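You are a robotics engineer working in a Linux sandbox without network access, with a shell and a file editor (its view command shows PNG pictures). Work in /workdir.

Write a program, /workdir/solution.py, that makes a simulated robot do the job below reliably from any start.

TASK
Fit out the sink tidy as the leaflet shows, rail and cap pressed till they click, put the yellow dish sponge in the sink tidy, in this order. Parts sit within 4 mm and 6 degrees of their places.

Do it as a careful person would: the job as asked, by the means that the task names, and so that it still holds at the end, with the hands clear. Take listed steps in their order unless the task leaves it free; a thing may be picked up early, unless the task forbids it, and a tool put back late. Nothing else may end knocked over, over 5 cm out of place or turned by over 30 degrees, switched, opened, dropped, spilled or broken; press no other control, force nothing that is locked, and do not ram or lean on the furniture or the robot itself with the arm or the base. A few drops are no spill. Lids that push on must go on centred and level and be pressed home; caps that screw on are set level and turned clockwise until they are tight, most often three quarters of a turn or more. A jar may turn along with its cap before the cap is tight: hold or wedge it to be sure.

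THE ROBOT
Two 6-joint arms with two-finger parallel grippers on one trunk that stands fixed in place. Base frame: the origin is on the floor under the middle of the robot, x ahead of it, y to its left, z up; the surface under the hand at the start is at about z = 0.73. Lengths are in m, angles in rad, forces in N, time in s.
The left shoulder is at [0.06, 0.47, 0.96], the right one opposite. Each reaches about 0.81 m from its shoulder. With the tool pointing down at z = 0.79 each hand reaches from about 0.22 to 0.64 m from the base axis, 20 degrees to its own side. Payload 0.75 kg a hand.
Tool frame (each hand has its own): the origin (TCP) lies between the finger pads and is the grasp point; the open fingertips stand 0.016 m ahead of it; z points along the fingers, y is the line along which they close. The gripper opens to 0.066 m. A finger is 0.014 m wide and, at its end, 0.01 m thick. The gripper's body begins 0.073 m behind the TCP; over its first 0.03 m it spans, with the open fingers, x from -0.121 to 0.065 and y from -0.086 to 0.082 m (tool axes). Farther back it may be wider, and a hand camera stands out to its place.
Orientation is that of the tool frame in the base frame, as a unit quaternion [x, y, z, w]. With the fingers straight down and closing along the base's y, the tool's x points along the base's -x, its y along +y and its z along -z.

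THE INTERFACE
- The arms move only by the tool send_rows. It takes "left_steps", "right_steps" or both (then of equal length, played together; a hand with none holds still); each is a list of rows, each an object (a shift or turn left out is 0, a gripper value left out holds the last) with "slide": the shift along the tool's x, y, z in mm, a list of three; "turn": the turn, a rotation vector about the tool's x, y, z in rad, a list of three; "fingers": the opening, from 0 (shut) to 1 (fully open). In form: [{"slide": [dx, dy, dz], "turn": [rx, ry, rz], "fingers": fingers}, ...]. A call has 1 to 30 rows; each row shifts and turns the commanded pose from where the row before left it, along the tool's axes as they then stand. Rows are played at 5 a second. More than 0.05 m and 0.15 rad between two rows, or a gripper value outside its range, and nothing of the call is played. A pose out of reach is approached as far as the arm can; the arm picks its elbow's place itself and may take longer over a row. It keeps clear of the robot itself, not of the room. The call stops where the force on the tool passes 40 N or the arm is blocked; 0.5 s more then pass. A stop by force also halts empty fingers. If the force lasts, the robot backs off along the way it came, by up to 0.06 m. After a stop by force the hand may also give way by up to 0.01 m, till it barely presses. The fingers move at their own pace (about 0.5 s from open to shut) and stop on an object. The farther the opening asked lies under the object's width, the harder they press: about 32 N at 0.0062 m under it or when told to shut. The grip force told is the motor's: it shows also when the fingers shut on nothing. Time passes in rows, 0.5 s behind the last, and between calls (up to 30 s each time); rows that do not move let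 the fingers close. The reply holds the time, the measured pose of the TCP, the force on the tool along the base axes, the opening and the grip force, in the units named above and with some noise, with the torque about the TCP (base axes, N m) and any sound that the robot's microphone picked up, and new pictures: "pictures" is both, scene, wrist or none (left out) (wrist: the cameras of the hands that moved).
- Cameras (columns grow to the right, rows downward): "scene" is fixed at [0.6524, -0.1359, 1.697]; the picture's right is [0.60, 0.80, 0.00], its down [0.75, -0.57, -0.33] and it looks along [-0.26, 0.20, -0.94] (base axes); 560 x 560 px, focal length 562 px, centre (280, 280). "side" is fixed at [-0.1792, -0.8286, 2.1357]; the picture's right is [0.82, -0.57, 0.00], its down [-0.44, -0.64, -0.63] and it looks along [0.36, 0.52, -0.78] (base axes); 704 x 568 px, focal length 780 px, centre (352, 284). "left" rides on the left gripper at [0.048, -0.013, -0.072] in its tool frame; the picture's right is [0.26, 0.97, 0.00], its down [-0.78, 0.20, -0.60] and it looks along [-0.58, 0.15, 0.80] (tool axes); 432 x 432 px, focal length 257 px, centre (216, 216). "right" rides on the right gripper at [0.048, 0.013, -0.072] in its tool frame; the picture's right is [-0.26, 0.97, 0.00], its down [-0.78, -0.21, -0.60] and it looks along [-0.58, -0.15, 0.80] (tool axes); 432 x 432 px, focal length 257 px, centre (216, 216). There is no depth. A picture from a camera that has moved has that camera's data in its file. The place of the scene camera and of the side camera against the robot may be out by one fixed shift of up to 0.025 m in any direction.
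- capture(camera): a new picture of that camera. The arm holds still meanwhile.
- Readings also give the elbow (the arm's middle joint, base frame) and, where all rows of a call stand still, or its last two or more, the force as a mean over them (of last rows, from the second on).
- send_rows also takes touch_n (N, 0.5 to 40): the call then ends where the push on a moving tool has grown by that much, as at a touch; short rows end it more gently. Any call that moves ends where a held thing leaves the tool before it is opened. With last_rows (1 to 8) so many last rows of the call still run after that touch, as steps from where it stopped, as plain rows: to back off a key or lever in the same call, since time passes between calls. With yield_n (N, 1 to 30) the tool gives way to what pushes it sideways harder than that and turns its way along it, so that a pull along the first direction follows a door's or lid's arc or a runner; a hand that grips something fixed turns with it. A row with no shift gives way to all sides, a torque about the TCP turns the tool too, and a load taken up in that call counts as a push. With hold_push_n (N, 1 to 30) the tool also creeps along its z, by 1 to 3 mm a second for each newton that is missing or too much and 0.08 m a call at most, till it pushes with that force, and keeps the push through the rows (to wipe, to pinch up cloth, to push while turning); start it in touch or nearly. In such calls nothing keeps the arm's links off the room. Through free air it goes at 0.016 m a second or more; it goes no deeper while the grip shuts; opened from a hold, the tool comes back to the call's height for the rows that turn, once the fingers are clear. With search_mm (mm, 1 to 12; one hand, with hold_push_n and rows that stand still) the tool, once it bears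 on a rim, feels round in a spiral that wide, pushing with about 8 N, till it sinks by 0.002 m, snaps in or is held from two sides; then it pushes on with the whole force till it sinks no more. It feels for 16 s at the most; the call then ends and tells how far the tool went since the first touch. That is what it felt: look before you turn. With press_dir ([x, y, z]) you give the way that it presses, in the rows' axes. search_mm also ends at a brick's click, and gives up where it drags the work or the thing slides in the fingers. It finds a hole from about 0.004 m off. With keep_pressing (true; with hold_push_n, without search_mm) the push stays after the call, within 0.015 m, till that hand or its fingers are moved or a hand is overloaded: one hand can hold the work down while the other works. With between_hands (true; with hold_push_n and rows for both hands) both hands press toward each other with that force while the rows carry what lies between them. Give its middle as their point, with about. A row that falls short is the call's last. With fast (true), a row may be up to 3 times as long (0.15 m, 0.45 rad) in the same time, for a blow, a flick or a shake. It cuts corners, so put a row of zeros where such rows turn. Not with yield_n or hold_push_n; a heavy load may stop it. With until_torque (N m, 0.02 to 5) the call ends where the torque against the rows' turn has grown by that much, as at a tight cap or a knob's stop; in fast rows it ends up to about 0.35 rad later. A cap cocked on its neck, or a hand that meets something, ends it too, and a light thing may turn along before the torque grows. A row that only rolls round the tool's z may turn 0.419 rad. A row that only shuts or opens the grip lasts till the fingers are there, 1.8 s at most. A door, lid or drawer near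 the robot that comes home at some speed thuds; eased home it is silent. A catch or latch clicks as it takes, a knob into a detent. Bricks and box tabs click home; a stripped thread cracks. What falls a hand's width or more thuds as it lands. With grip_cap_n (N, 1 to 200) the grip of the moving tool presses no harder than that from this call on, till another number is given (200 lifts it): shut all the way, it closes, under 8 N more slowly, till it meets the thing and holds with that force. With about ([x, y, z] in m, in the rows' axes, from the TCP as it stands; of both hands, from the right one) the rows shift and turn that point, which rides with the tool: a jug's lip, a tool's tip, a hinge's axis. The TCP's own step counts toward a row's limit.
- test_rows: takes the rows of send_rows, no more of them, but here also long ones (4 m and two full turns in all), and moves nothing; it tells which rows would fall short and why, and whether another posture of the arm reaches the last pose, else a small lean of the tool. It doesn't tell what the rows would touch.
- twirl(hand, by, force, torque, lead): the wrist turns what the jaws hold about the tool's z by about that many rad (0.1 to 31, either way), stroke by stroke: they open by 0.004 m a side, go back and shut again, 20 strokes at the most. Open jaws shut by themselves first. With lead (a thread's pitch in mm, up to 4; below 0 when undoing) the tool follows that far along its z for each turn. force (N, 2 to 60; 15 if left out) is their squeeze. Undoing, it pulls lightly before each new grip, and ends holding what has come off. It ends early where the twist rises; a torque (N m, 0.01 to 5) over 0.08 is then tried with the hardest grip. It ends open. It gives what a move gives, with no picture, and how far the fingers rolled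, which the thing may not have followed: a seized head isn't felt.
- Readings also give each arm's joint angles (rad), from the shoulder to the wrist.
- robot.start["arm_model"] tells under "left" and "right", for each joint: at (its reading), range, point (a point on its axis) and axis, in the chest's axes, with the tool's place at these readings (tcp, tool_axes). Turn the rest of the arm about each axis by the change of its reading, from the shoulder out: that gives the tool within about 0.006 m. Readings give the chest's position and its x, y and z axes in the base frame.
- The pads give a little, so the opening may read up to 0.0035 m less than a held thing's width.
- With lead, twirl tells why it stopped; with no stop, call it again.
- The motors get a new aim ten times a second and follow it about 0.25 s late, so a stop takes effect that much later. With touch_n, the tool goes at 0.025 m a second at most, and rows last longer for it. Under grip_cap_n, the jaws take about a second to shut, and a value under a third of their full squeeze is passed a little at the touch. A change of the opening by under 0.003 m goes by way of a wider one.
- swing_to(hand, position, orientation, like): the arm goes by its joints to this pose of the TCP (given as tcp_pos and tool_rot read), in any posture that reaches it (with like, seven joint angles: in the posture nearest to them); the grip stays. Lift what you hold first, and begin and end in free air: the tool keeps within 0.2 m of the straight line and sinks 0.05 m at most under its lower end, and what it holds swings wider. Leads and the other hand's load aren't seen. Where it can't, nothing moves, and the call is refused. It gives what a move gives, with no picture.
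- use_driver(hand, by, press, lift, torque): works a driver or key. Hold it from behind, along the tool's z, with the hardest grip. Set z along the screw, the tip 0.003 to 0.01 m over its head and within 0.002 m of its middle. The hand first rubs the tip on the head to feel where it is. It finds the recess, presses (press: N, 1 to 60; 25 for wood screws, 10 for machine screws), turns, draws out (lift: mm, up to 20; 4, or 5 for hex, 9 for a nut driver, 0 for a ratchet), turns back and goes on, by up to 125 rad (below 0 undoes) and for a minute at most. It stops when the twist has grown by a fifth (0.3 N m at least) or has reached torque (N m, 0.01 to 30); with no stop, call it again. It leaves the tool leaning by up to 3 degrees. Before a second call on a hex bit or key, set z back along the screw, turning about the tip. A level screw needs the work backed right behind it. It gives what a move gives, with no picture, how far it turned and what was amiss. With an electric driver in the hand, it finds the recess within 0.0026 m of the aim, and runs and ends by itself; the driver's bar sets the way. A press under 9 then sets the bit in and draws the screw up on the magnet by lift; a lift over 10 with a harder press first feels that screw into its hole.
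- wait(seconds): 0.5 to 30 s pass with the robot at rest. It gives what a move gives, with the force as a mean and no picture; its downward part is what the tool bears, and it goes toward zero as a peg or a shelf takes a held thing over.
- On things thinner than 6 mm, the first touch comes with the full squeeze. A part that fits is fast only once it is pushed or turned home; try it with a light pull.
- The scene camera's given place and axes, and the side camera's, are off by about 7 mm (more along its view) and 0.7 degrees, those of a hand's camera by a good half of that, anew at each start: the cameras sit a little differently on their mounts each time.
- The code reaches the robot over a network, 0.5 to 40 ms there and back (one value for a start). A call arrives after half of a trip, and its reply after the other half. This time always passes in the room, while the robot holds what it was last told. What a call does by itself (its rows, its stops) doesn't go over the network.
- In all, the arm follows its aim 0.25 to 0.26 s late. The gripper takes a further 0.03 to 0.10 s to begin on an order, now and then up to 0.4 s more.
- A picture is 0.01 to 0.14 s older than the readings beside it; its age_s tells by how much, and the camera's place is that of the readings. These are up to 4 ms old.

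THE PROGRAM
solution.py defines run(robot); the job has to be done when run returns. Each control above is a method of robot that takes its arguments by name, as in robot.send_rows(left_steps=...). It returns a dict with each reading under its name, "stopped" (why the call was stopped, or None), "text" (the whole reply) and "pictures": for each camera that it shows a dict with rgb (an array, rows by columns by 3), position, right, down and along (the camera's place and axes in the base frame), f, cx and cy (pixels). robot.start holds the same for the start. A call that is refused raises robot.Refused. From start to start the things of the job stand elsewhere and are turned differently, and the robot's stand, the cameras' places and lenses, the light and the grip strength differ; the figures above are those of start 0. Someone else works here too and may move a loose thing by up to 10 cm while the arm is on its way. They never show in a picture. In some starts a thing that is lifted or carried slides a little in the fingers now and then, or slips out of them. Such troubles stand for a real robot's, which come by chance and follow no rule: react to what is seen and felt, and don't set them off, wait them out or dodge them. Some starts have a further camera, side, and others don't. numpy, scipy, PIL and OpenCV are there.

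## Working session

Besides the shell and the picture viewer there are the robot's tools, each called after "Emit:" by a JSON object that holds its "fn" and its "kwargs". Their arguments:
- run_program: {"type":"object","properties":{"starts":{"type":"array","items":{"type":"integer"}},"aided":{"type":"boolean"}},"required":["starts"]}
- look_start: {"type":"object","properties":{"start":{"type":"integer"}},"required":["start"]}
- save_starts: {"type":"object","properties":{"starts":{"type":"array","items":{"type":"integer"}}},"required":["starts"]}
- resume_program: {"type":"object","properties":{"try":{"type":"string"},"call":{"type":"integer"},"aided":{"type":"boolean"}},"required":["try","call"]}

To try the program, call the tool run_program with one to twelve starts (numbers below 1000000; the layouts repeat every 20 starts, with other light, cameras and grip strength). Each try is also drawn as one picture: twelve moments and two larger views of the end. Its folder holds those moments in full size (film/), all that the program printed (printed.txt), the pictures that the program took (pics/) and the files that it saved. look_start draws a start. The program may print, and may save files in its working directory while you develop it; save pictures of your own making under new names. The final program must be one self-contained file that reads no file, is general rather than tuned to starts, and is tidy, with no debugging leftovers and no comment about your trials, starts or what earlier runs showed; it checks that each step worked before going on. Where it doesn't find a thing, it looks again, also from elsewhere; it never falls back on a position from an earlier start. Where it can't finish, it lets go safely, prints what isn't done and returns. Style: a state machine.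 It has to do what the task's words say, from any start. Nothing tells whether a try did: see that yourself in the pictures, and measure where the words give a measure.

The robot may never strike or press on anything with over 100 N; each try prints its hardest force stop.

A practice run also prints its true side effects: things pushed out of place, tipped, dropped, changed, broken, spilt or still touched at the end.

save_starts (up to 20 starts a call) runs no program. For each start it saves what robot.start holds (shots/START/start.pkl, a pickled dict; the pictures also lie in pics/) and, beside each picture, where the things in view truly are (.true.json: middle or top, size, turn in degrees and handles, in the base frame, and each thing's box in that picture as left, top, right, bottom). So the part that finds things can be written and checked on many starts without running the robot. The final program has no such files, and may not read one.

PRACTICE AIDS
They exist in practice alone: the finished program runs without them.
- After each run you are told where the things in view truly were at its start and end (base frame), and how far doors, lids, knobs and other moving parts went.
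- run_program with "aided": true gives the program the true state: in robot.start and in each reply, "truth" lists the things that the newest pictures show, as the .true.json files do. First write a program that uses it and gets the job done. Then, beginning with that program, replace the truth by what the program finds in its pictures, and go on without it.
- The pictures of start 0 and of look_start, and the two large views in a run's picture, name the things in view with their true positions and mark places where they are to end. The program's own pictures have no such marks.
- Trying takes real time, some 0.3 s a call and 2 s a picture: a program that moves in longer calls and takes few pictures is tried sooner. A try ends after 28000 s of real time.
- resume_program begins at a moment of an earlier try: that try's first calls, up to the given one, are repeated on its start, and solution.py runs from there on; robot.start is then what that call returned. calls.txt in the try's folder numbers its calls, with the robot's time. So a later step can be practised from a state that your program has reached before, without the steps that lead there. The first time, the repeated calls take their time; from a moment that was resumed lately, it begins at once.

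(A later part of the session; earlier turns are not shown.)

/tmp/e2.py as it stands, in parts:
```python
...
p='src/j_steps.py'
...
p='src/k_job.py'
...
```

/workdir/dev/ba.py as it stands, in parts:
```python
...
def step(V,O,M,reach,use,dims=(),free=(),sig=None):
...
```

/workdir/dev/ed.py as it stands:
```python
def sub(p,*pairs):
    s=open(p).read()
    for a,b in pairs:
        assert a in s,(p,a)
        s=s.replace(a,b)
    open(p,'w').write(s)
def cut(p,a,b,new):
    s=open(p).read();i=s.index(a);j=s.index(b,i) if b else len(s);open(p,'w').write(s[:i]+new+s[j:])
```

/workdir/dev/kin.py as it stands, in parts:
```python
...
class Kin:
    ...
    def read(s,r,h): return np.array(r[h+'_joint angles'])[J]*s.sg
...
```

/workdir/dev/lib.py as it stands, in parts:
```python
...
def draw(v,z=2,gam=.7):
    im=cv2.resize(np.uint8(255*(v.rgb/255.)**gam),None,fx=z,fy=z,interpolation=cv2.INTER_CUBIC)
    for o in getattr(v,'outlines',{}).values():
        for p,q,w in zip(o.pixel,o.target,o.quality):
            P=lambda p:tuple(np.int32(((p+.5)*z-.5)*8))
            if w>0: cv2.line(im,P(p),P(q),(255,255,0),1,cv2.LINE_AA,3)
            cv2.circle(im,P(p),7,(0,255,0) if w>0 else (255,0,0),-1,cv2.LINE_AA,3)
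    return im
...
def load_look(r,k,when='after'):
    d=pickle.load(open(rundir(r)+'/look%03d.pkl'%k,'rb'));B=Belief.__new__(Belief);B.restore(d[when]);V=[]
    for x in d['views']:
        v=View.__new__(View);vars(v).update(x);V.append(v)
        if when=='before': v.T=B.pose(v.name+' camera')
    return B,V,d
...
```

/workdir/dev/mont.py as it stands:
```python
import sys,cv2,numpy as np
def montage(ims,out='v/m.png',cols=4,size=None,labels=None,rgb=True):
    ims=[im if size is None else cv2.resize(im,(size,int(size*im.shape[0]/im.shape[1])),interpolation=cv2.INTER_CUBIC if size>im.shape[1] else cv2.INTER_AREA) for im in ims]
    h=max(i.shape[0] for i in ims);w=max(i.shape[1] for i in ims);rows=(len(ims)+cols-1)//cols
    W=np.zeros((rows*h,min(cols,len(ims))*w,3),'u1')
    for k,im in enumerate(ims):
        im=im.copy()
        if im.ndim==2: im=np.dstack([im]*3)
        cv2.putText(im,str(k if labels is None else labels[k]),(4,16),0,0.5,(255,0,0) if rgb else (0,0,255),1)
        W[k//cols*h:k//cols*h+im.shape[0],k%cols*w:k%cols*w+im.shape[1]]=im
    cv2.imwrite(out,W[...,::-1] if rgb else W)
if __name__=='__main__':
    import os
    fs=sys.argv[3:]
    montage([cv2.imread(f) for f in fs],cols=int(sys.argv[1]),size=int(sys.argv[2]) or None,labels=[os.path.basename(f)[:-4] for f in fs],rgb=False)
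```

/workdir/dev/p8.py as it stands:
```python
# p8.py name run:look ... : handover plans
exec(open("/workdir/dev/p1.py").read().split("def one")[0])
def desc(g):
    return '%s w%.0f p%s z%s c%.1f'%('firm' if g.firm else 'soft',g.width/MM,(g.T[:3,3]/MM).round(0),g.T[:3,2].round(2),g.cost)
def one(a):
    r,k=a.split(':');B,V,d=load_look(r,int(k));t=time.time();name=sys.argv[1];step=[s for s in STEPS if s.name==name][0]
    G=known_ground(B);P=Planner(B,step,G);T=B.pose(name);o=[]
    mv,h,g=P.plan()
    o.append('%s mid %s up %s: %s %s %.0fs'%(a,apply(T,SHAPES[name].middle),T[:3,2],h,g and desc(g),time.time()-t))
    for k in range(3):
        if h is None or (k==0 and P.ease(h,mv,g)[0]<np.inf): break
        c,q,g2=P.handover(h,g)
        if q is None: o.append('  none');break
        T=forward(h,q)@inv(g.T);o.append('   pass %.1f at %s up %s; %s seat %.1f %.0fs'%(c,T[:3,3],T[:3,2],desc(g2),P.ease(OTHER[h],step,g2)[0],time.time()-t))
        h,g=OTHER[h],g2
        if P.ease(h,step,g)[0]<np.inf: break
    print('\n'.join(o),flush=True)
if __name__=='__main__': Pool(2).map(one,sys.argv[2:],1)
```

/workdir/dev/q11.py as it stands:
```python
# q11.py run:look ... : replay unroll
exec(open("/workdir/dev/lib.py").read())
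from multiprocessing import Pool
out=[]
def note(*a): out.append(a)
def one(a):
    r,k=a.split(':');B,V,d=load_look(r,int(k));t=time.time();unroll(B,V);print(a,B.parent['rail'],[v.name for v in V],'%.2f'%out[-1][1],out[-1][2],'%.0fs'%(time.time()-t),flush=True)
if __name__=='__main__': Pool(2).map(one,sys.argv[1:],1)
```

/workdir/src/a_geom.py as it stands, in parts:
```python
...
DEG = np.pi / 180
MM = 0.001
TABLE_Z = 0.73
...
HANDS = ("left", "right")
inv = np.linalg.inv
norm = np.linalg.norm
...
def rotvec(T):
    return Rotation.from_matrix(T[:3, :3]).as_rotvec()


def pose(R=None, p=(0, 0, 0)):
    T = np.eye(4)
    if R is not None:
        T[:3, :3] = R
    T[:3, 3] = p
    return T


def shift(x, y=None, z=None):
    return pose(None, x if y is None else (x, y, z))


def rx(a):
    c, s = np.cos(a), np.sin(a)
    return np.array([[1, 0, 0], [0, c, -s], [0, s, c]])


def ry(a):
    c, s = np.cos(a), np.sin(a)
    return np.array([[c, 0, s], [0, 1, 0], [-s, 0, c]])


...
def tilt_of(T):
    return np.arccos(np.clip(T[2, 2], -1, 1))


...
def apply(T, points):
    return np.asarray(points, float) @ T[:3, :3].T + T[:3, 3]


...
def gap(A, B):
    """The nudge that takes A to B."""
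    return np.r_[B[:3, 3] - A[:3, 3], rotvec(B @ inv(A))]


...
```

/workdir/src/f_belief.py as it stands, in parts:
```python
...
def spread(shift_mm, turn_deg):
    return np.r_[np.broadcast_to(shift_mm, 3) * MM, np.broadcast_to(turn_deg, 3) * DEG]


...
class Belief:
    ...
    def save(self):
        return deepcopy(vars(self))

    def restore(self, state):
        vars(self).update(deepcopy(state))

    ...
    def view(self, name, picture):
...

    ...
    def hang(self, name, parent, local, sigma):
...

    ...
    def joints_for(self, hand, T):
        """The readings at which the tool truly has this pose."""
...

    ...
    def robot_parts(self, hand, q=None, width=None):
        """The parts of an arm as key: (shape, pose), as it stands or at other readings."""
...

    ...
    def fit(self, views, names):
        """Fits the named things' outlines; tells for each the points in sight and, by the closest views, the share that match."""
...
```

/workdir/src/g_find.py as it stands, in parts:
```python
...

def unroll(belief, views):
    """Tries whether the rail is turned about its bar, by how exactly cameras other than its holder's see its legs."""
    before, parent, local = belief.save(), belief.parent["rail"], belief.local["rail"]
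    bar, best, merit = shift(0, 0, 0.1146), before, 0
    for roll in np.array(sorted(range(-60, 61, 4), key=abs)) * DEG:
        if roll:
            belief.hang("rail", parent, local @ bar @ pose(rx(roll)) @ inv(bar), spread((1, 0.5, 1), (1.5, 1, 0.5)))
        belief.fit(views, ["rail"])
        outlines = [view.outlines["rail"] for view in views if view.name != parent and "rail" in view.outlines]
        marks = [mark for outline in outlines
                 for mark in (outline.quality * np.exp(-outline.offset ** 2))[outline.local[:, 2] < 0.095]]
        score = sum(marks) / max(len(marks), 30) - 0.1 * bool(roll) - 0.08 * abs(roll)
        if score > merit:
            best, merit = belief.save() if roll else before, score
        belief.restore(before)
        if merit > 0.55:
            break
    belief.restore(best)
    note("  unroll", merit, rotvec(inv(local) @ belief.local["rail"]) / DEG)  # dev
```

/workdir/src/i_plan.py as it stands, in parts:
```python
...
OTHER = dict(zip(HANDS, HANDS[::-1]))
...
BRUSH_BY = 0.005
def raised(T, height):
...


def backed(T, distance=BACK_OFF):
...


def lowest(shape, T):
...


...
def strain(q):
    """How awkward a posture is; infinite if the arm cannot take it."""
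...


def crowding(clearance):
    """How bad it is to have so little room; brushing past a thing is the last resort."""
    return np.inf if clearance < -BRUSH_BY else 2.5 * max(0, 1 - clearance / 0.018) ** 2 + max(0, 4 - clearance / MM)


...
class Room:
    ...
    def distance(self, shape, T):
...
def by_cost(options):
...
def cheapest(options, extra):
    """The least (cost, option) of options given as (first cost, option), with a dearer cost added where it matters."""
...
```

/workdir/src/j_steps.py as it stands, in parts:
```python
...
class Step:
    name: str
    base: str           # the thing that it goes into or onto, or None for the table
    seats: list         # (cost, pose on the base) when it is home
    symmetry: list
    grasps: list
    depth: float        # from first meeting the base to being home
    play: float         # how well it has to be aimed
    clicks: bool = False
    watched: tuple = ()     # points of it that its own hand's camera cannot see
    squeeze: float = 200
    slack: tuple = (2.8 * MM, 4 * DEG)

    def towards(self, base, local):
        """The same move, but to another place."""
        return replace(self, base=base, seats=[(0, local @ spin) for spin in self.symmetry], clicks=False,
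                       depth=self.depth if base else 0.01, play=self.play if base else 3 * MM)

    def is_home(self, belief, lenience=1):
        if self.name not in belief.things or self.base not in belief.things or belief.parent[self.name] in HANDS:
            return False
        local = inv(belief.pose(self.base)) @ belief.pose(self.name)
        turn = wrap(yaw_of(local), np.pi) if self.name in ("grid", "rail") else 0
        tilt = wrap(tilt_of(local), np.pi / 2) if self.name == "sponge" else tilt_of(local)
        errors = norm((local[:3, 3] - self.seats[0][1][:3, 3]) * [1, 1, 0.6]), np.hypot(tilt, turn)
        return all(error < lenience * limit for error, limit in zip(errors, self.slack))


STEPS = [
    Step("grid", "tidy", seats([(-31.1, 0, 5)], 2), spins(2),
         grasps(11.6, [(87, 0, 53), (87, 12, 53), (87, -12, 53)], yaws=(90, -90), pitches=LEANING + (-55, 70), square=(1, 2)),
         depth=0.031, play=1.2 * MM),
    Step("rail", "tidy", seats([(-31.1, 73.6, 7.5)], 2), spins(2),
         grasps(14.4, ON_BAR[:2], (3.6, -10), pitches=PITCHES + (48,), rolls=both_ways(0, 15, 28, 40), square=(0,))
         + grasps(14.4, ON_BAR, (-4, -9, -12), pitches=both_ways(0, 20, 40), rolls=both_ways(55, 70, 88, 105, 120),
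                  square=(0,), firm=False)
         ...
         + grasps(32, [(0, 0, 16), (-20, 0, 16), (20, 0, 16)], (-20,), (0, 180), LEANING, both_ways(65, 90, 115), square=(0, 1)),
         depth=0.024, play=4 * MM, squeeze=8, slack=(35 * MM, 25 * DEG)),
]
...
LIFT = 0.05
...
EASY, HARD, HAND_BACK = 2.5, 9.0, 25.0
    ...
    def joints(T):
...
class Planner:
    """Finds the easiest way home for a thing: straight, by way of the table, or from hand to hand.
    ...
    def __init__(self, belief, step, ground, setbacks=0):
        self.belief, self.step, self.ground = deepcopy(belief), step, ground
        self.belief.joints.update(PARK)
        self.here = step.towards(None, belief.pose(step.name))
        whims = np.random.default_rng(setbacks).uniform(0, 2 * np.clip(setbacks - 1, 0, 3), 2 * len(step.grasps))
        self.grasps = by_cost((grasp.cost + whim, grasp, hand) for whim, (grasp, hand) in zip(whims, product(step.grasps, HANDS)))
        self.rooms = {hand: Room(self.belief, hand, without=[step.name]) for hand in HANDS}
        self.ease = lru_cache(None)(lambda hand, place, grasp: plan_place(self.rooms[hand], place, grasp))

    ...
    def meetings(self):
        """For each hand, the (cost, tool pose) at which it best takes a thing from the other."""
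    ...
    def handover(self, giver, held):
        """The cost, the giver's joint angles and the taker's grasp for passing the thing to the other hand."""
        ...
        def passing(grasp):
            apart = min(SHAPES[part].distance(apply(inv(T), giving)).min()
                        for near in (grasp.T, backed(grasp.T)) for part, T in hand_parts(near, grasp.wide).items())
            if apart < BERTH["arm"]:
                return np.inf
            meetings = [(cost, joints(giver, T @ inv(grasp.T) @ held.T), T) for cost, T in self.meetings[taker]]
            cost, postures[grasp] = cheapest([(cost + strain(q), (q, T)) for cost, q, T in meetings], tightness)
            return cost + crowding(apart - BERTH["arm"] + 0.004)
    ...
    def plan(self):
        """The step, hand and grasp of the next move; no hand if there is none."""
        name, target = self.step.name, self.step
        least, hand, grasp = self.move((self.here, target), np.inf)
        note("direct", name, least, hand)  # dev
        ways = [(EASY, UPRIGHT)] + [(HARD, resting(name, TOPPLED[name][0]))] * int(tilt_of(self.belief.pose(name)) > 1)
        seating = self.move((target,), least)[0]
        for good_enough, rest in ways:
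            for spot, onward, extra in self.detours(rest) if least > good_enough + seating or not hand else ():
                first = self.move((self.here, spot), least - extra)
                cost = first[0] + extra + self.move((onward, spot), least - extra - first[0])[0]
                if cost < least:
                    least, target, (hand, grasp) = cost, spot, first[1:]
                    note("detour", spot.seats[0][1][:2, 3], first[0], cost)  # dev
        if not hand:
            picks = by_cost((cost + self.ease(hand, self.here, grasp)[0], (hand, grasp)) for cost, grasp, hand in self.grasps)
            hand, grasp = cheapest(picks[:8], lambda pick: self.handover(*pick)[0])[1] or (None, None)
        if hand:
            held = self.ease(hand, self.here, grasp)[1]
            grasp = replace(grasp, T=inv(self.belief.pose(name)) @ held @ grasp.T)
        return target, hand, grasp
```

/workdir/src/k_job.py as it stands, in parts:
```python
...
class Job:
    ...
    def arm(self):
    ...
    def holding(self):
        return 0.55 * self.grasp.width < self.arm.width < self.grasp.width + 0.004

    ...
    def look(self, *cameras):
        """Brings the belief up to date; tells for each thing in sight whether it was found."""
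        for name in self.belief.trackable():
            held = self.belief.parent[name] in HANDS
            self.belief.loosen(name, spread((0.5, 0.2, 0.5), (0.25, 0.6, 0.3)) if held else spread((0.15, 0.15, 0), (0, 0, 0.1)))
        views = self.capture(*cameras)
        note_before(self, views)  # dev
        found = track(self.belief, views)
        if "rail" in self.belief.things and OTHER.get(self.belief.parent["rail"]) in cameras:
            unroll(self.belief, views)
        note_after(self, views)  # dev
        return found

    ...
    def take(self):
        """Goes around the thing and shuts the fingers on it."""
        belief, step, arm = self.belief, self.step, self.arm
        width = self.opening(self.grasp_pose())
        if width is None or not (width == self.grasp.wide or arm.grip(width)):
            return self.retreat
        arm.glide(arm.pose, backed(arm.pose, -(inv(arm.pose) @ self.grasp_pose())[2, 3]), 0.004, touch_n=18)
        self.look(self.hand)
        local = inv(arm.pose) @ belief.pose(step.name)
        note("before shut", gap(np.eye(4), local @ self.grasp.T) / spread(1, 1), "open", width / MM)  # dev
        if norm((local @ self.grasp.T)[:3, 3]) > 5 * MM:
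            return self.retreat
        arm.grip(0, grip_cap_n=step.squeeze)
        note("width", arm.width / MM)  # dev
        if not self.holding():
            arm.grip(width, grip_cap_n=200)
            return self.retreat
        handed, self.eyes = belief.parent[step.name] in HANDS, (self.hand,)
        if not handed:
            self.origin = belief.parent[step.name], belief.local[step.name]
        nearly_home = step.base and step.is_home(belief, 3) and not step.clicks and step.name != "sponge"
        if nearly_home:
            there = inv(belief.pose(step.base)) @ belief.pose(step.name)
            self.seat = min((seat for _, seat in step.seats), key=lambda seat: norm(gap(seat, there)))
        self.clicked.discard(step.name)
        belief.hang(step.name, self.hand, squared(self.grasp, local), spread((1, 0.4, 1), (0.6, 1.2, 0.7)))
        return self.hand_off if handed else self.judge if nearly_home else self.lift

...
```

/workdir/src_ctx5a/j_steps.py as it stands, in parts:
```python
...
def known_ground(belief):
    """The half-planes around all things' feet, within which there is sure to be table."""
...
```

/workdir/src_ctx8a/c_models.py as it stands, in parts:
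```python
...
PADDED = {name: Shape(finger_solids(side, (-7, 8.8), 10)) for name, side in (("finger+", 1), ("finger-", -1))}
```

View /workdir/v/m.png

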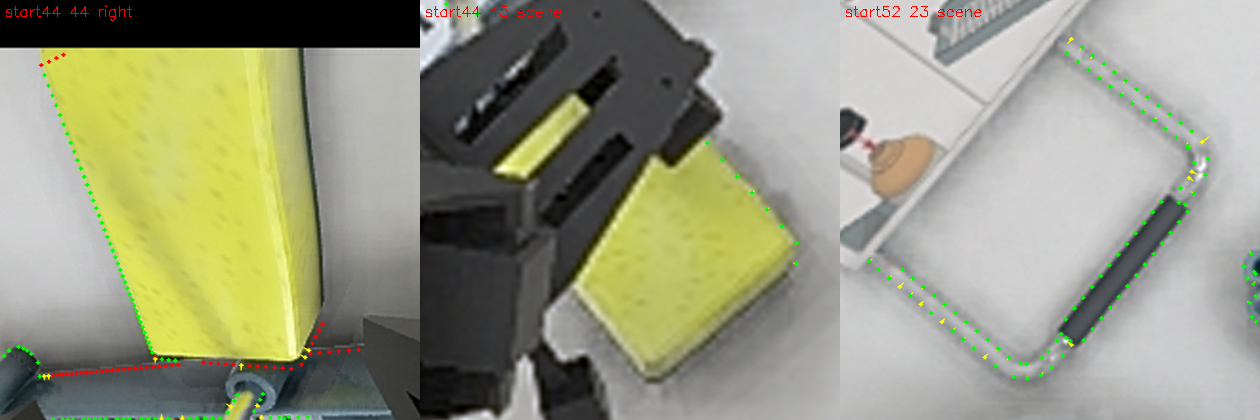

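```bash
cd /workdir && cat > /tmp/e5.py <<'E'
exec(open('/workdir/dev/ed.py').read())
cut('src/g_find.py','def unroll(belief, views):',None,'''def unroll(belief, views):
    """Tries whether the rail is turned about its bar or held leg, by how exactly other cameras see the rest of it."""
    before, parent, local = belief.save(), belief.parent["rail"], belief.local["rail"]
    grip, pivot, most = inv(local)[0, 3], shift(0, 0, 0.1146), 60
    if parent in HANDS and abs(grip) > 0.06:
        pivot, most = pose(ry(np.pi / 2), (np.copysign(0.075, grip), 0, 0)), 180
    best, merit = before, 0
    for roll in np.array(sorted(range(-most, most + 1, 4), key=abs)) * DEG:
        if roll:
            belief.hang("rail", parent, local @ pivot @ pose(rx(roll)) @ inv(pivot), spread((1, 0.5, 1), (1.5, 1, 1)))
        belief.fit(views, ["rail"])
        outlines = [view.outlines["rail"] for view in views if view.name != parent and "rail" in view.outlines]
        marks = [mark for outline in outlines for mark in
                 (outline.quality * np.exp(-outline.offset ** 2))[norm(apply(inv(pivot), outline.local)[:, 1:], axis=1) > 0.02]]
        score = sum(marks) / max(len(marks), 30) - 0.1 * bool(roll) - 5 * abs(roll) / most
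        if score > merit:
            best, merit = belief.save() if roll else before, score
        belief.restore(before)
        if merit > max(0.55 - abs(roll) / 2, 0.36):
            break
    belief.restore(best)
    note("  unroll", merit, rotvec(inv(local) @ belief.local["rail"]) / DEG)  # dev
''')
sub('src/i_plan.py',('''    return np.inf if clearance < -BRUSH_BY else 2.5 * max(0, 1 - clearance / 0.018) ** 2 + max(0, 4 - clearance / MM)
''','''    if clearance < -BRUSH_BY:
        return np.inf
    return 2.5 * max(0, 1 - clearance / 0.018) ** 2 + max(0, 4 - clearance / MM) + 4 * max(0, -clearance / MM)
'''))
sub('src/j_steps.py',('''        if not hand:
            picks = by_cost((cost + self.ease(hand, self.here, grasp)[0], (hand, grasp)) for cost, grasp, hand in self.grasps)
            hand, grasp = cheapest(picks[:8], lambda pick: self.handover(*pick)[0])[1] or (None, None)
''','''        if not hand or least > HARD + seating:
            picks = by_cost((cost + EASY + self.ease(hand, self.here, grasp)[0], (hand, grasp)) for cost, grasp, hand in self.grasps)
            cost, pick = cheapest([pick for pick in picks[:8] if pick[0] < least], lambda pick: self.handover(*pick)[0])
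            if cost < least:
                target, (hand, grasp) = self.step, pick
                note("pass", hand, cost)  # dev
'''),
('''    squeeze: float = 200
''','''    soft: bool = False
'''),('squeeze=8,','soft=True,'))
sub('src/k_job.py',('grip_cap_n=step.squeeze','grip_cap_n=8 if step.soft else 200'),
('''        return 0.55 * self.grasp.width < self.arm.width''','''        return (0.3 if self.step.soft else 0.55) * self.grasp.width < self.arm.width'''),
('''[:3, 3]) > 5 * MM:''','''[:3, 3]) > (10 if step.soft else 5) * MM:'''))
E
python3 /tmp/e5.py; timeout 300 ./py dev/q11.py 025_start57:28 025_start57:30 025_start57:32 024_start42:29 024_start42:34 024_start51:29 025_start50:28 025_start59:29;  timeout 250 ./py dev/p8.py rail 025_start40:22 025_start56:22 025_start52:23 023_start48:29
```

```text
025_start57:30 left ['right', 'scene'] 0.10 [ 1.91  1.64 68.29] 13s
025_start57:28 left ['right', 'scene'] 0.12 [11.68 -5.66 73.43] 13s
024_start42:29 left ['right', 'scene'] 0.49 [37.3  -0.08  0.04] 3s
024_start42:34 right ['right', 'left', 'scene'] 0.47 [37.79  0.08  0.14] 5s
024_start51:29 right ['left', 'scene'] 0.78 [0. 0. 0.] 0s
025_start50:28 right ['right', 'scene'] 0.75 [-0.  0.  0.] 0s
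025_start59:29 right ['left', 'scene'] 0.80 [-0. -0.  0.] 0s
025_start57:32 left ['right', 'scene'] 0.12 [   0.2     0.48 -128.47] 12s
025_start40:22 mid [ 0.52 -0.1   0.76] up [-0.2  -0.9   0.38]: right soft w14 p[-30.  11. 119.] z[ 0.   -0.94 -0.34] c5.9 15s
   pass 2.5 at [ 0.43 -0.1   0.92] up [0.23 0.4  0.89]; firm w14 p[ 29.   2. 112.] z[-0.34  0.44 -0.83] c1.7 seat 0.1 16s
025_start52:23 mid [0.6  0.06 0.74] up [-1.   -0.    0.04]: None None 1s
025_start56:22 mid [ 0.5  -0.19  0.76] up [-0.95  0.15  0.28]: right soft w7 p[-75.   0.  70.] z[-0.   -0.77 -0.64] c7.2 18s
   pass 4.2 at [ 0.37 -0.08  0.9 ] up [0.43 0.01 0.9 ]; firm w14 p[ 27.   1. 112.] z[-0.74  0.31 -0.59] c2.7 seat 0.3 19s
023_start48:29 mid [ 0.57 -0.16  0.74] up [-0.03  1.    0.03]: right soft w14 p[ 34.  11. 115.] z[-0.34 -0.94 -0.03] c8.4 8s
   pass 1.4 at [ 0.41 -0.11  0.85] up [-0.45  0.08  0.89]; firm w14 p[-29.   1. 111.] z[ 0.17  0.25 -0.95] c1.1 seat 0.1 9s
```

```bash
cd /workdir && cat > dev/q12.py <<'E'
exec(open("/workdir/dev/lib.py").read())
ims=[]
for a in sys.argv[1:]:
    r,k=a.split(':');B,V,d=load_look(r,int(k));B0=load_look(r,int(k)-2)[0]
    print(inv(B0.local['rail']),inv(B.local['rail']))
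    unroll(B,V)
    for v in V:
        v.T=B.pose(v.name+' camera');outlines(B,v,['rail']);ims.append(draw(v,2))
montage(ims,cols=2,size=750)
E
./py dev/q12.py 025_start57:28
```

```text
[[-0.05  1.   -0.02  0.08]
 [ 0.38  0.   -0.92  0.  ]
 [-0.92 -0.05 -0.38  0.04]
 [ 0.    0.    0.    1.  ]] [[-0.06  1.    0.03  0.07]
 [ 0.35  0.05 -0.93  0.  ]
 [-0.93 -0.05 -0.36  0.04]
 [ 0.    0.    0.    1.  ]]
  unroll 0.1193809532253531 [11.68 -5.66 73.43]
```

View /workdir/v/m.png

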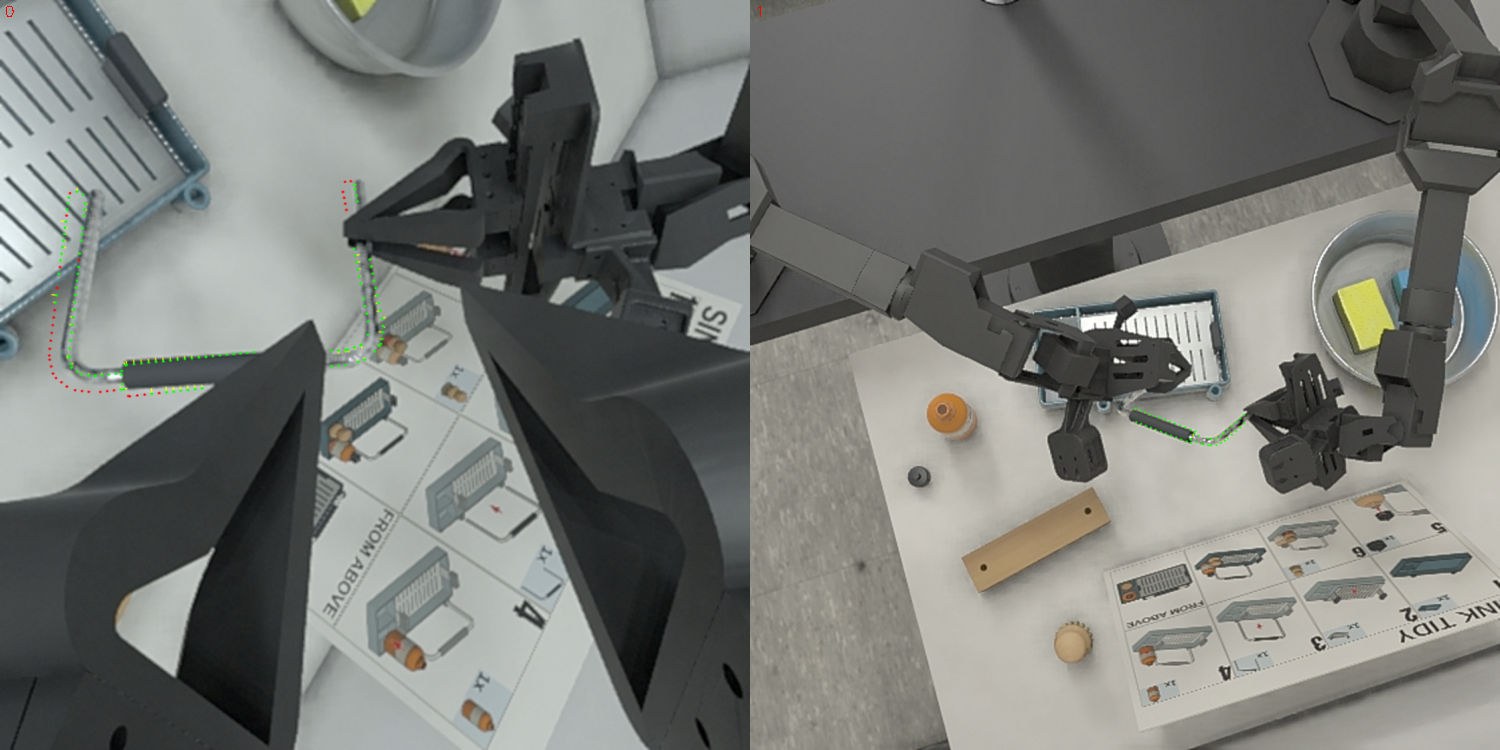

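```bash
cd /workdir && cat > /tmp/e6.py <<'E'
exec(open('/workdir/dev/ed.py').read())
sub('src/g_find.py',('- 5 * abs(roll) / most','- 0.09 * abs(roll) / (most * DEG)'))
sub('src/k_job.py',('''        if "rail" in self.belief.things and OTHER.get(self.belief.parent["rail"]) in cameras:
''','''        holder = self.belief.parent["rail"] if "rail" in self.belief.things else None
        if holder in HANDS and (OTHER[holder] in cameras or found.get("rail") is False):
'''))
sub('src/j_steps.py',('''            meetings = [(cost, joints(giver, T @ inv(grasp.T) @ held.T), T) for cost, T in self.meetings[taker]]
''','''            meetings = [(cost + norm(gap(self.now, T @ inv(grasp.T))[3:]), joints(giver, T @ inv(grasp.T) @ held.T), T)
                        for cost, T in self.meetings[taker]]
'''),('''        self.here = step.towards(None, belief.pose(step.name))
''','''        self.now = belief.pose(step.name)
        self.here = step.towards(None, self.now)
'''),('''tilt_of(self.belief.pose(name)) > 1''','tilt_of(self.now) > 1'),('inv(self.belief.pose(name)) @ held','inv(self.now) @ held'))
E
python3 /tmp/e6.py; cat > dev/p9.py <<'E'
# p9.py name run:look : reachable picks with the clearance of each part
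exec(open("/workdir/dev/p1.py").read().split("def one")[0])
name=sys.argv[1];r,k=sys.argv[2].split(':');B,V,d=load_look(r,int(k));step=[s for s in STEPS if s.name==name][0];P=Planner(B,step,known_ground(B));o=[]
for c,g,h in P.grasps:
    for _,seat in P.here.seats:
        T=seat@g.T;q=B.joints_for(h,T)
        if strain(q)<np.inf:
            room=P.rooms[h];parts=B.robot_parts(h,q,g.loose);del parts[h,'upper arm']
            ds={p[1]:(room.distance(PADDED.get(p[1],s),X)/MM,3e3*(lowest(s,X)-TABLE_Z+.001)) for p,(s,X) in parts.items()}
            o.append((-min(min(v) for v in ds.values()),h,g.T[:3,3]/MM,T[:3,2],{k:np.round(v) for k,v in ds.items() if min(v)<5},[strain(B.joints_for(h,x)) for x in (raised(T,LIFT),backed(T))]))
for x in by_cost(o)[:8]: print(*x)
E
./py dev/p9.py rail 025_start52:23
```

```text
5.3029351734214 left [ 25.9   10.6  118.46] [ 0.29 -0.35 -0.89] {'finger-': array([14., -5.]), 'lens': array([ -3., 157.])} [np.float64(0.44008854783424556), np.float64(0.006115940398928199)]
7.25094832462787 left [ 76.73 -11.28  73.72] [ 0.27 -0.15 -0.95] {'finger+': array([15., -2.]), 'finger-': array([16., -1.]), 'gripper': array([  1., 232.]), 'lens': array([ -7., 189.])} [np.float64(0.3978360715955321), np.float64(0.00015794903369481303)]
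8.673713950485325 left [ 30.   -11.28 118.7 ] [ 0.31 -0.01 -0.95] {'finger+': array([4., 1.]), 'gripper': array([ -9., 187.])} [np.float64(0.4774751482366327), np.float64(0.08147687413729972)]
8.673713950485359 left [ 30.    -8.46 117.68] [ 0.31 -0.01 -0.95] {'finger+': array([ 4., -8.]), 'gripper': array([ -9., 178.])} [np.float64(0.509967154199224), np.float64(0.1096744506226982)]
8.673713950485526 left [-30.     8.46 117.68] [ 0.31 -0.01 -0.95] {'finger-': array([ 6., -8.]), 'gripper': array([ -9., 178.]), 'lens': array([ -2., 226.])} [np.float64(0.5142834273935131), np.float64(0.11475282288915628)]
8.673713950485547 left [-30.    11.28 118.7 ] [ 0.31 -0.01 -0.95] {'finger-': array([4., 1.]), 'gripper': array([ -9., 187.]), 'lens': array([ -0., 235.])} [np.float64(0.48179008650969385), np.float64(0.08655781090484581)]
10.48472061521127 left [ 75.   -11.28  74.1 ] [ 0.31 -0.01 -0.95] {'finger+': array([ 6., -2.]), 'finger-': array([25., -1.]), 'gripper': array([  1., 237.]), 'lens': array([-10., 193.])} [np.float64(0.6752572278306223), np.float64(0.19519935039452926)]
10.72590983775212 left [ -0.     9.83 121.48] [ 0.54 -0.01 -0.84] {'finger-': array([11., -7.]), 'gripper': array([-1., 98.]), 'lens': array([-11., 189.])} [np.float64(0.41256831731355764), np.float64(0.04111633743532585)]
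```

```bash
cd /workdir && sed -i 's/grasps(14.4, ON_BAR, (-4, -9, -12), pitches=both_ways(0, 20, 40), rolls=both_ways(55, 70, 88, 105, 120),/grasps(14.4, ON_BAR, (-4, -9, -12.5), pitches=both_ways(0, 20, 40), rolls=both_ways(55, 68, 78, 88, 100, 115),/' src/j_steps.py && ./py dev/p8.py rail 025_start52:23; ls runs/025_start52 | grep -v look; cat dev/fin.py; ./build dev
```

```text
025_start52:23 mid [0.6  0.06 0.74] up [-1.   -0.    0.04]: None None 1s
calls.pkl
calls.txt
film
film.png
log.txt
pics
printed.txt
solution.py
# fin.py run : final true offsets in tidy frame (aided runs)
import sys,pickle,glob,numpy as np
np.set_printoptions(precision=1,suppress=True)
S={'drain grid':(-31.1,0),'cloth rail':(-31.1,73.6),'soap bottle':(94.5,31.2),'pot brush':(94.5,-31.2)}
for r in sys.argv[1:]:
  for d in sorted(glob.glob('/workdir/runs/%s*'%r),key=lambda d:int(d.split('start')[-1])):
    T={}
    for k,kw,rep in pickle.load(open(d+'/calls.pkl','rb')):
        tr=rep.get('truth')
        if tr:
            for t in (tr['things'] if isinstance(tr,dict) and 'things' in tr else tr):
                if 'centre' in t: T[t['name']]=t
    if not T: continue
    t=T['sink tidy'];a=np.radians(t['yaw']);R=np.array([[np.cos(a),-np.sin(a)],[np.sin(a),np.cos(a)]])
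    o=np.array(t['centre'][:2])-R@[0,.008]
    print(d.split('start')[-1],t['yaw'],*['%s %s'%(n.split()[1],R.T@(np.array(T[n]['centre'][:2])-o)*1e3-s) for n,s in S.items()])
print(T['sink tidy'],T['pot brush'])
2047 lines
```

Emit:
{"fn": "run_program", "kwargs": {"starts": [60,61,62,63,64,65,66,67,68,69,70,71]}}

```text
start 60: the program ran to its end; ended at 625 s after 377 calls; force stops 0; side effects: none; picture: runs/026_start60/film.png
truly, at the start (base frame, m): sink tidy middle [0.382, 0.051, 0.748], turned -88.0 degrees; drain grid middle [0.56, 0.046, 0.76], turned -83.0 degrees; soap bottle middle [0.382, -0.184, 0.783], turned -16.0 degrees; pot brush middle [0.382, -0.292, 0.769], turned -169.0 degrees; cloth rail middle [0.514, -0.19, 0.799], turned -60.0 degrees; soap cap middle [0.299, -0.135, 0.743], turned 103.0 degrees; dish sponge middle [0.455, 0.321, 0.75]; sink tidy top [0.373, 0.081, 0.741], turned -88.0 degrees; steel bowl middle [0.454, 0.363, 0.767], turned -89.0 degrees; dish sponge middle [0.453, 0.405, 0.75]; rail block middle [0.514, -0.19, 0.75], turned -60.0 degrees
truly, at the end (base frame, m): sink tidy middle [0.382, 0.051, 0.748], turned -88.0 degrees; drain grid middle [0.373, 0.081, 0.765], turned -88.0 degrees; soap bottle middle [0.408, -0.043, 0.788], turned -96.0 degrees; pot brush middle [0.345, -0.045, 0.774], turned 149.0 degrees; cloth rail middle [0.447, 0.084, 0.799], turned -88.0 degrees; soap cap middle [0.408, -0.043, 0.846], turned 106.0 degrees; dish sponge middle [0.373, 0.08, 0.757]; sink tidy top [0.373, 0.081, 0.741], turned -88.0 degrees; dish sponge middle [0.453, 0.405, 0.75]; steel bowl middle [0.454, 0.363, 0.767], turned -89.0 degrees
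The tidy is fitted out and the sponge is in it.

start 61: the program ran to its end; ended at 552 s after 358 calls; force stops 0; side effects: none; picture: runs/026_start61/film.png
truly, at the start (base frame, m): sink tidy middle [0.383, -0.138, 0.748], turned -86.0 degrees; drain grid middle [0.585, -0.045, 0.76], turned 85.0 degrees; soap bottle middle [0.319, -0.343, 0.783], turned 93.0 degrees; pot brush middle [0.514, -0.234, 0.769], turned -104.0 degrees; cloth rail middle [0.603, -0.346, 0.799], turned -93.0 degrees; soap cap middle [0.515, -0.441, 0.743], turned 4.0 degrees; dish sponge middle [0.436, 0.163, 0.75]; sink tidy top [0.373, -0.108, 0.741], turned -86.0 degrees; steel bowl middle [0.432, 0.205, 0.767], turned -83.0 degrees; rail block middle [0.603, -0.346, 0.75], turned -93.0 degrees; dish sponge middle [0.427, 0.246, 0.75]
truly, at the end (base frame, m): sink tidy middle [0.383, -0.138, 0.748], turned -86.0 degrees; drain grid middle [0.373, -0.108, 0.765], turned 94.0 degrees; soap bottle middle [0.413, -0.23, 0.788], turned -69.0 degrees; pot brush middle [0.352, -0.235, 0.774], turned -28.0 degrees; cloth rail middle [0.446, -0.103, 0.799], turned -86.0 degrees; soap cap middle [0.413, -0.23, 0.846], turned 80.0 degrees; dish sponge middle [0.374, -0.097, 0.757]; sink tidy top [0.373, -0.108, 0.741], turned -86.0 degrees; dish sponge middle [0.427, 0.246, 0.75]; steel bowl middle [0.432, 0.205, 0.767], turned -83.0 degrees
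The tidy is fitted out and the sponge is in it.

start 62: the program ran to its end; ended at 573 s after 353 calls; force stops 0; side effects: none; picture: runs/026_start62/film.png
truly, at the start (base frame, m): sink tidy middle [0.353, 0.044, 0.748], turned -94.0 degrees; drain grid middle [0.519, 0.09, 0.76], turned -90.0 degrees; soap bottle middle [0.287, -0.173, 0.783], turned -168.0 degrees; pot brush middle [0.666, -0.216, 0.769], turned -129.0 degrees; cloth rail middle [0.513, -0.187, 0.799], turned -68.0 degrees; soap cap middle [0.313, -0.318, 0.743], turned -173.0 degrees; dish sponge middle [0.403, 0.328, 0.75]; sink tidy top [0.348, 0.076, 0.741], turned -94.0 degrees; steel bowl middle [0.393, 0.369, 0.767], turned -77.0 degrees; dish sponge middle [0.384, 0.41, 0.75]; rail block middle [0.513, -0.187, 0.75], turned -68.0 degrees; leaflet middle [0.699, 0.116, 0.863], turned -87.0 degrees
truly, at the end (base frame, m): sink tidy middle [0.354, 0.045, 0.748], turned -94.0 degrees; drain grid middle [0.347, 0.077, 0.765], turned -94.0 degrees; soap bottle middle [0.37, -0.052, 0.788], turned -34.0 degrees; pot brush middle [0.308, -0.046, 0.774], turned -137.0 degrees; cloth rail middle [0.421, 0.071, 0.799], turned -94.0 degrees; soap cap middle [0.37, -0.052, 0.846], turned -39.0 degrees; dish sponge middle [0.347, 0.079, 0.757]; sink tidy top [0.348, 0.077, 0.741], turned -94.0 degrees; dish sponge middle [0.384, 0.41, 0.75]; steel bowl middle [0.393, 0.369, 0.767], turned -77.0 degrees
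The tidy is fitted out and the sponge is in it.

start 63: the program ran to its end; ended at 666 s after 404 calls; force stops 0; side effects: none; picture: runs/026_start63/film.png
truly, at the start (base frame, m): sink tidy middle [0.4, -0.126, 0.748], turned -88.0 degrees; drain grid middle [0.569, -0.06, 0.76], turned -90.0 degrees; soap bottle middle [0.433, -0.405, 0.783], turned -99.0 degrees; pot brush middle [0.593, -0.445, 0.769], turned 23.0 degrees; cloth rail middle [0.593, -0.273, 0.799], turned -85.0 degrees; soap cap middle [0.293, -0.305, 0.743], turned -60.0 degrees; dish sponge middle [0.411, 0.149, 0.75]; sink tidy top [0.39, -0.096, 0.741], turned -88.0 degrees; steel bowl middle [0.412, 0.191, 0.767], turned -92.0 degrees; dish sponge middle [0.413, 0.233, 0.75]; rail block middle [0.593, -0.273, 0.75], turned -85.0 degrees; leaflet middle [0.748, 0.063, 0.863], turned -87.0 degrees
truly, at the end (base frame, m): sink tidy middle [0.4, -0.126, 0.748], turned -88.0 degrees; drain grid middle [0.389, -0.096, 0.765], turned -87.0 degrees; soap bottle middle [0.426, -0.22, 0.788], turned -75.0 degrees; pot brush middle [0.365, -0.222, 0.774], turned 55.0 degrees; cloth rail middle [0.464, -0.093, 0.799], turned -88.0 degrees; soap cap middle [0.426, -0.22, 0.846], turned 2.0 degrees; dish sponge middle [0.394, -0.096, 0.757]; sink tidy top [0.39, -0.096, 0.741], turned -88.0 degrees; dish sponge middle [0.413, 0.233, 0.75]; steel bowl middle [0.412, 0.191, 0.767], turned -92.0 degrees
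The tidy is fitted out and the sponge is in it.

start 64: the program ran to its end; ended at 714 s after 443 calls; force stops 0; side effects: none; picture: runs/026_start64/film.png
truly, at the start (base frame, m): sink tidy middle [0.383, 0.049, 0.748], turned -92.0 degrees; drain grid middle [0.569, 0.072, 0.76], turned -85.0 degrees; soap bottle middle [0.372, -0.169, 0.783], turned 101.0 degrees; pot brush middle [0.425, -0.251, 0.769], turned 81.0 degrees; cloth rail middle [0.582, -0.196, 0.799], turned -94.0 degrees; soap cap middle [0.45, -0.136, 0.743], turned 138.0 degrees; dish sponge middle [0.452, 0.307, 0.75]; sink tidy top [0.377, 0.081, 0.741], turned -92.0 degrees; steel bowl middle [0.443, 0.348, 0.767], turned -78.0 degrees; dish sponge middle [0.434, 0.389, 0.75]; rail block middle [0.582, -0.196, 0.75], turned -94.0 degrees
truly, at the end (base frame, m): sink tidy middle [0.383, 0.049, 0.748], turned -92.0 degrees; drain grid middle [0.376, 0.081, 0.765], turned -92.0 degrees; soap bottle middle [0.401, -0.046, 0.788], turned -18.0 degrees; pot brush middle [0.341, -0.044, 0.774], turned -59.0 degrees; cloth rail middle [0.45, 0.077, 0.799], turned -92.0 degrees; soap cap middle [0.401, -0.046, 0.846], turned 127.0 degrees; dish sponge middle [0.377, 0.081, 0.757]; sink tidy top [0.376, 0.081, 0.741], turned -92.0 degrees; dish sponge middle [0.434, 0.389, 0.75]; steel bowl middle [0.443, 0.348, 0.767], turned -78.0 degrees
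The tidy is fitted out and the sponge is in it.

start 65: the program ran to its end; ended at 597 s after 367 calls; force stops 0; side effects: none; picture: runs/026_start65/film.png
truly, at the start (base frame, m): sink tidy middle [0.438, 0.106, 0.748], turned -101.0 degrees; drain grid middle [0.616, 0.149, 0.76], turned -92.0 degrees; soap bottle middle [0.414, -0.144, 0.783], turned -69.0 degrees; pot brush middle [0.546, -0.158, 0.769], turned -59.0 degrees; cloth rail middle [0.648, -0.159, 0.799], turned -85.0 degrees; soap cap middle [0.496, -0.236, 0.743], turned 14.0 degrees; dish sponge middle [0.491, 0.381, 0.75]; sink tidy top [0.435, 0.138, 0.741], turned -101.0 degrees; steel bowl middle [0.493, 0.423, 0.767], turned -92.0 degrees; dish sponge middle [0.494, 0.465, 0.75]
truly, at the end (base frame, m): sink tidy middle [0.438, 0.107, 0.748], turned -100.0 degrees; drain grid middle [0.436, 0.14, 0.765], turned -100.0 degrees; soap bottle middle [0.444, 0.011, 0.788], turned 65.0 degrees; pot brush middle [0.381, 0.021, 0.774], turned -40.0 degrees; cloth rail middle [0.508, 0.126, 0.799], turned -100.0 degrees; soap cap middle [0.444, 0.011, 0.846], turned -26.0 degrees; dish sponge middle [0.434, 0.138, 0.757]; sink tidy top [0.436, 0.139, 0.741], turned -100.0 degrees; steel bowl middle [0.493, 0.423, 0.767], turned -92.0 degrees; dish sponge middle [0.494, 0.465, 0.75]
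The tidy is fitted out and the sponge is in it.

start 66: the program ran to its end; ended at 593 s after 371 calls; force stops 0; side effects: none; picture: runs/026_start66/film.png
truly, at the start (base frame, m): sink tidy middle [0.415, -0.054, 0.748], turned -87.0 degrees; drain grid middle [0.588, -0.034, 0.76], turned -94.0 degrees; soap bottle middle [0.425, -0.305, 0.783], turned 136.0 degrees; pot brush middle [0.454, -0.398, 0.769], turned 148.0 degrees; cloth rail middle [0.608, -0.257, 0.799], turned -81.0 degrees; soap cap middle [0.521, -0.344, 0.743], turned -174.0 degrees; dish sponge middle [0.496, 0.205, 0.75]; sink tidy top [0.405, -0.023, 0.741], turned -87.0 degrees; rail block middle [0.608, -0.257, 0.75], turned -81.0 degrees; steel bowl middle [0.501, 0.246, 0.767], turned -97.0 degrees; dish sponge middle [0.506, 0.288, 0.75]
truly, at the end (base frame, m): sink tidy middle [0.415, -0.054, 0.748], turned -87.0 degrees; drain grid middle [0.405, -0.023, 0.765], turned -87.0 degrees; soap bottle middle [0.441, -0.149, 0.788], turned 60.0 degrees; pot brush middle [0.38, -0.151, 0.774], turned -120.0 degrees; cloth rail middle [0.478, -0.02, 0.799], turned -87.0 degrees; soap cap middle [0.441, -0.149, 0.846], turned 29.0 degrees; dish sponge middle [0.406, -0.022, 0.757]; sink tidy top [0.405, -0.023, 0.741], turned -87.0 degrees; dish sponge middle [0.506, 0.288, 0.75]; steel bowl middle [0.501, 0.246, 0.767], turned -97.0 degrees
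The tidy is fitted out and the sponge is in it.

start 67: the program ran to its end; ended at 548 s after 339 calls; force stops 0; side effects: none; picture: runs/026_start67/film.png
truly, at the start (base frame, m): sink tidy middle [0.326, 0.044, 0.748], turned -88.0 degrees; drain grid middle [0.494, 0.039, 0.76], turned -85.0 degrees; soap bottle middle [0.321, -0.273, 0.783], turned -24.0 degrees; pot brush middle [0.407, -0.176, 0.769], turned -119.0 degrees; cloth rail middle [0.523, -0.227, 0.799], turned -88.0 degrees; soap cap middle [0.405, -0.251, 0.743], turned -20.0 degrees; dish sponge middle [0.382, 0.306, 0.75]; sink tidy top [0.317, 0.074, 0.741], turned -88.0 degrees; rail block middle [0.523, -0.227, 0.75], turned -88.0 degrees; steel bowl middle [0.388, 0.348, 0.767], turned -99.0 degrees; dish sponge middle [0.395, 0.389, 0.75]
truly, at the end (base frame, m): sink tidy middle [0.326, 0.044, 0.748], turned -88.0 degrees; drain grid middle [0.317, 0.074, 0.765], turned -87.0 degrees; soap bottle middle [0.353, -0.049, 0.788], turned 70.0 degrees; pot brush middle [0.292, -0.052, 0.774], turned -74.0 degrees; cloth rail middle [0.39, 0.078, 0.799], turned -88.0 degrees; soap cap middle [0.353, -0.049, 0.846], turned 89.0 degrees; dish sponge middle [0.319, 0.075, 0.757]; sink tidy top [0.317, 0.074, 0.741], turned -88.0 degrees; dish sponge middle [0.395, 0.389, 0.75]; steel bowl middle [0.388, 0.348, 0.767], turned -99.0 degrees; rail block middle [0.522, -0.227, 0.75], turned -88.0 degrees
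The tidy is fitted out and the sponge is in it.

start 68: the program ran to its end; ended at 582 s after 347 calls; force stops 0; side effects: none; picture: runs/026_start68/film.png
truly, at the start (base frame, m): sink tidy middle [0.381, -0.093, 0.748], turned -80.0 degrees; drain grid middle [0.562, -0.057, 0.76], turned -85.0 degrees; soap bottle middle [0.353, -0.367, 0.783], turned 55.0 degrees; pot brush middle [0.316, -0.287, 0.769], turned 97.0 degrees; cloth rail middle [0.571, -0.293, 0.799], turned -54.0 degrees; soap cap middle [0.386, -0.446, 0.743], turned 162.0 degrees; dish sponge middle [0.471, 0.167, 0.75]; sink tidy top [0.367, -0.064, 0.741], turned -80.0 degrees; rail block middle [0.571, -0.293, 0.75], turned -54.0 degrees; steel bowl middle [0.462, 0.208, 0.767], turned -79.0 degrees; dish sponge middle [0.454, 0.249, 0.75]
truly, at the end (base frame, m): sink tidy middle [0.381, -0.093, 0.748], turned -80.0 degrees; drain grid middle [0.366, -0.064, 0.765], turned -79.0 degrees; soap bottle middle [0.422, -0.182, 0.788], turned 86.0 degrees; pot brush middle [0.316, -0.287, 0.769], turned 97.0 degrees; cloth rail middle [0.44, -0.051, 0.799], turned 101.0 degrees; soap cap middle [0.386, -0.446, 0.743], turned 162.0 degrees; dish sponge middle [0.471, 0.167, 0.75]; sink tidy top [0.367, -0.064, 0.741], turned -80.0 degrees; dish sponge middle [0.454, 0.249, 0.75]; steel bowl middle [0.462, 0.208, 0.767], turned -79.0 degrees; rail block middle [0.571, -0.293, 0.75], turned -54.0 degrees
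Not done: cap, brush, sponge

start 69: the program ran to its end; ended at 628 s after 394 calls; force stops 0; side effects: none; picture: runs/026_start69/film.png
truly, at the start (base frame, m): sink tidy middle [0.371, -0.144, 0.748], turned -90.0 degrees; drain grid middle [0.538, -0.061, 0.76], turned -90.0 degrees; soap bottle middle [0.281, -0.367, 0.783], turned 80.0 degrees; pot brush middle [0.465, -0.365, 0.769], turned 14.0 degrees; cloth rail middle [0.571, -0.279, 0.799], turned -93.0 degrees; soap cap middle [0.356, -0.348, 0.743], turned 103.0 degrees; dish sponge middle [0.408, 0.147, 0.75]; sink tidy top [0.362, -0.113, 0.741], turned -90.0 degrees; steel bowl middle [0.403, 0.189, 0.767], turned -83.0 degrees; dish sponge middle [0.399, 0.23, 0.75]; rail block middle [0.571, -0.279, 0.75], turned -93.0 degrees; leaflet middle [0.728, -0.044, 0.863], turned -89.0 degrees
truly, at the end (base frame, m): sink tidy middle [0.371, -0.144, 0.748], turned -90.0 degrees; drain grid middle [0.361, -0.113, 0.765], turned -90.0 degrees; soap bottle middle [0.393, -0.238, 0.788], turned -21.0 degrees; pot brush middle [0.333, -0.239, 0.774], turned -117.0 degrees; cloth rail middle [0.436, -0.113, 0.799], turned -90.0 degrees; soap cap middle [0.393, -0.238, 0.846], turned -153.0 degrees; dish sponge middle [0.363, -0.101, 0.757]; sink tidy top [0.362, -0.113, 0.741], turned -90.0 degrees; dish sponge middle [0.399, 0.23, 0.75]; steel bowl middle [0.403, 0.189, 0.767], turned -83.0 degrees
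The tidy is fitted out and the sponge is in it.

start 70: the program ran to its end; ended at 525 s after 334 calls; force stops 0; side effects: none; picture: runs/026_start70/film.png
truly, at the start (base frame, m): sink tidy middle [0.448, -0.055, 0.748], turned -91.0 degrees; drain grid middle [0.614, 0.027, 0.76], turned -97.0 degrees; soap bottle middle [0.433, -0.291, 0.783], turned 15.0 degrees; pot brush middle [0.537, -0.307, 0.769], turned -164.0 degrees; cloth rail middle [0.638, -0.26, 0.799], turned -77.0 degrees; soap cap middle [0.622, -0.111, 0.743], turned -147.0 degrees; dish sponge middle [0.544, 0.244, 0.75]; sink tidy top [0.44, -0.024, 0.741], turned -91.0 degrees; rail block middle [0.638, -0.26, 0.75], turned -77.0 degrees; steel bowl middle [0.546, 0.286, 0.767], turned -92.0 degrees; dish sponge middle [0.547, 0.328, 0.75]
truly, at the end (base frame, m): sink tidy middle [0.448, -0.055, 0.748], turned -91.0 degrees; drain grid middle [0.44, -0.023, 0.765], turned -92.0 degrees; soap bottle middle [0.469, -0.151, 0.788], turned -49.0 degrees; pot brush middle [0.408, -0.148, 0.774], turned -126.0 degrees; cloth rail middle [0.514, -0.026, 0.799], turned -91.0 degrees; soap cap middle [0.469, -0.151, 0.846], turned -69.0 degrees; dish sponge middle [0.443, -0.024, 0.757]; sink tidy top [0.44, -0.024, 0.741], turned -91.0 degrees; dish sponge middle [0.547, 0.328, 0.75]; steel bowl middle [0.546, 0.286, 0.767], turned -92.0 degrees
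The tidy is fitted out and the sponge is in it.

start 71: the program ran to its end; ended at 755 s after 442 calls; force stops 0; side effects: none; picture: runs/026_start71/film.png
truly, at the start (base frame, m): sink tidy middle [0.34, -0.084, 0.748], turned 76.0 degrees; drain grid middle [0.53, -0.029, 0.76], turned 90.0 degrees; soap bottle middle [0.396, -0.289, 0.783], turned -134.0 degrees; pot brush middle [0.274, -0.308, 0.769], turned -162.0 degrees; cloth rail middle [0.56, -0.25, 0.799], turned -86.0 degrees; soap cap middle [0.484, -0.357, 0.743], turned -122.0 degrees; dish sponge middle [0.422, 0.204, 0.75]; sink tidy top [0.34, -0.116, 0.741], turned 76.0 degrees; steel bowl middle [0.415, 0.246, 0.767], turned -80.0 degrees; dish sponge middle [0.408, 0.287, 0.75]; rail block middle [0.56, -0.25, 0.75], turned -86.0 degrees; leaflet middle [0.722, 0.012, 0.863], turned -89.0 degrees
truly, at the end (base frame, m): sink tidy middle [0.34, -0.084, 0.748], turned 76.0 degrees; drain grid middle [0.341, -0.115, 0.765], turned 76.0 degrees; soap bottle middle [0.343, 0.016, 0.788], turned -150.0 degrees; pot brush middle [0.401, -0.002, 0.774], turned -53.0 degrees; cloth rail middle [0.269, -0.098, 0.799], turned 75.0 degrees; soap cap middle [0.343, 0.016, 0.846], turned -174.0 degrees; dish sponge middle [0.341, -0.098, 0.757]; sink tidy top [0.34, -0.116, 0.741], turned 76.0 degrees; dish sponge middle [0.408, 0.287, 0.75]; steel bowl middle [0.415, 0.246, 0.767], turned -80.0 degrees
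The tidy is fitted out and the sponge is in it.
```

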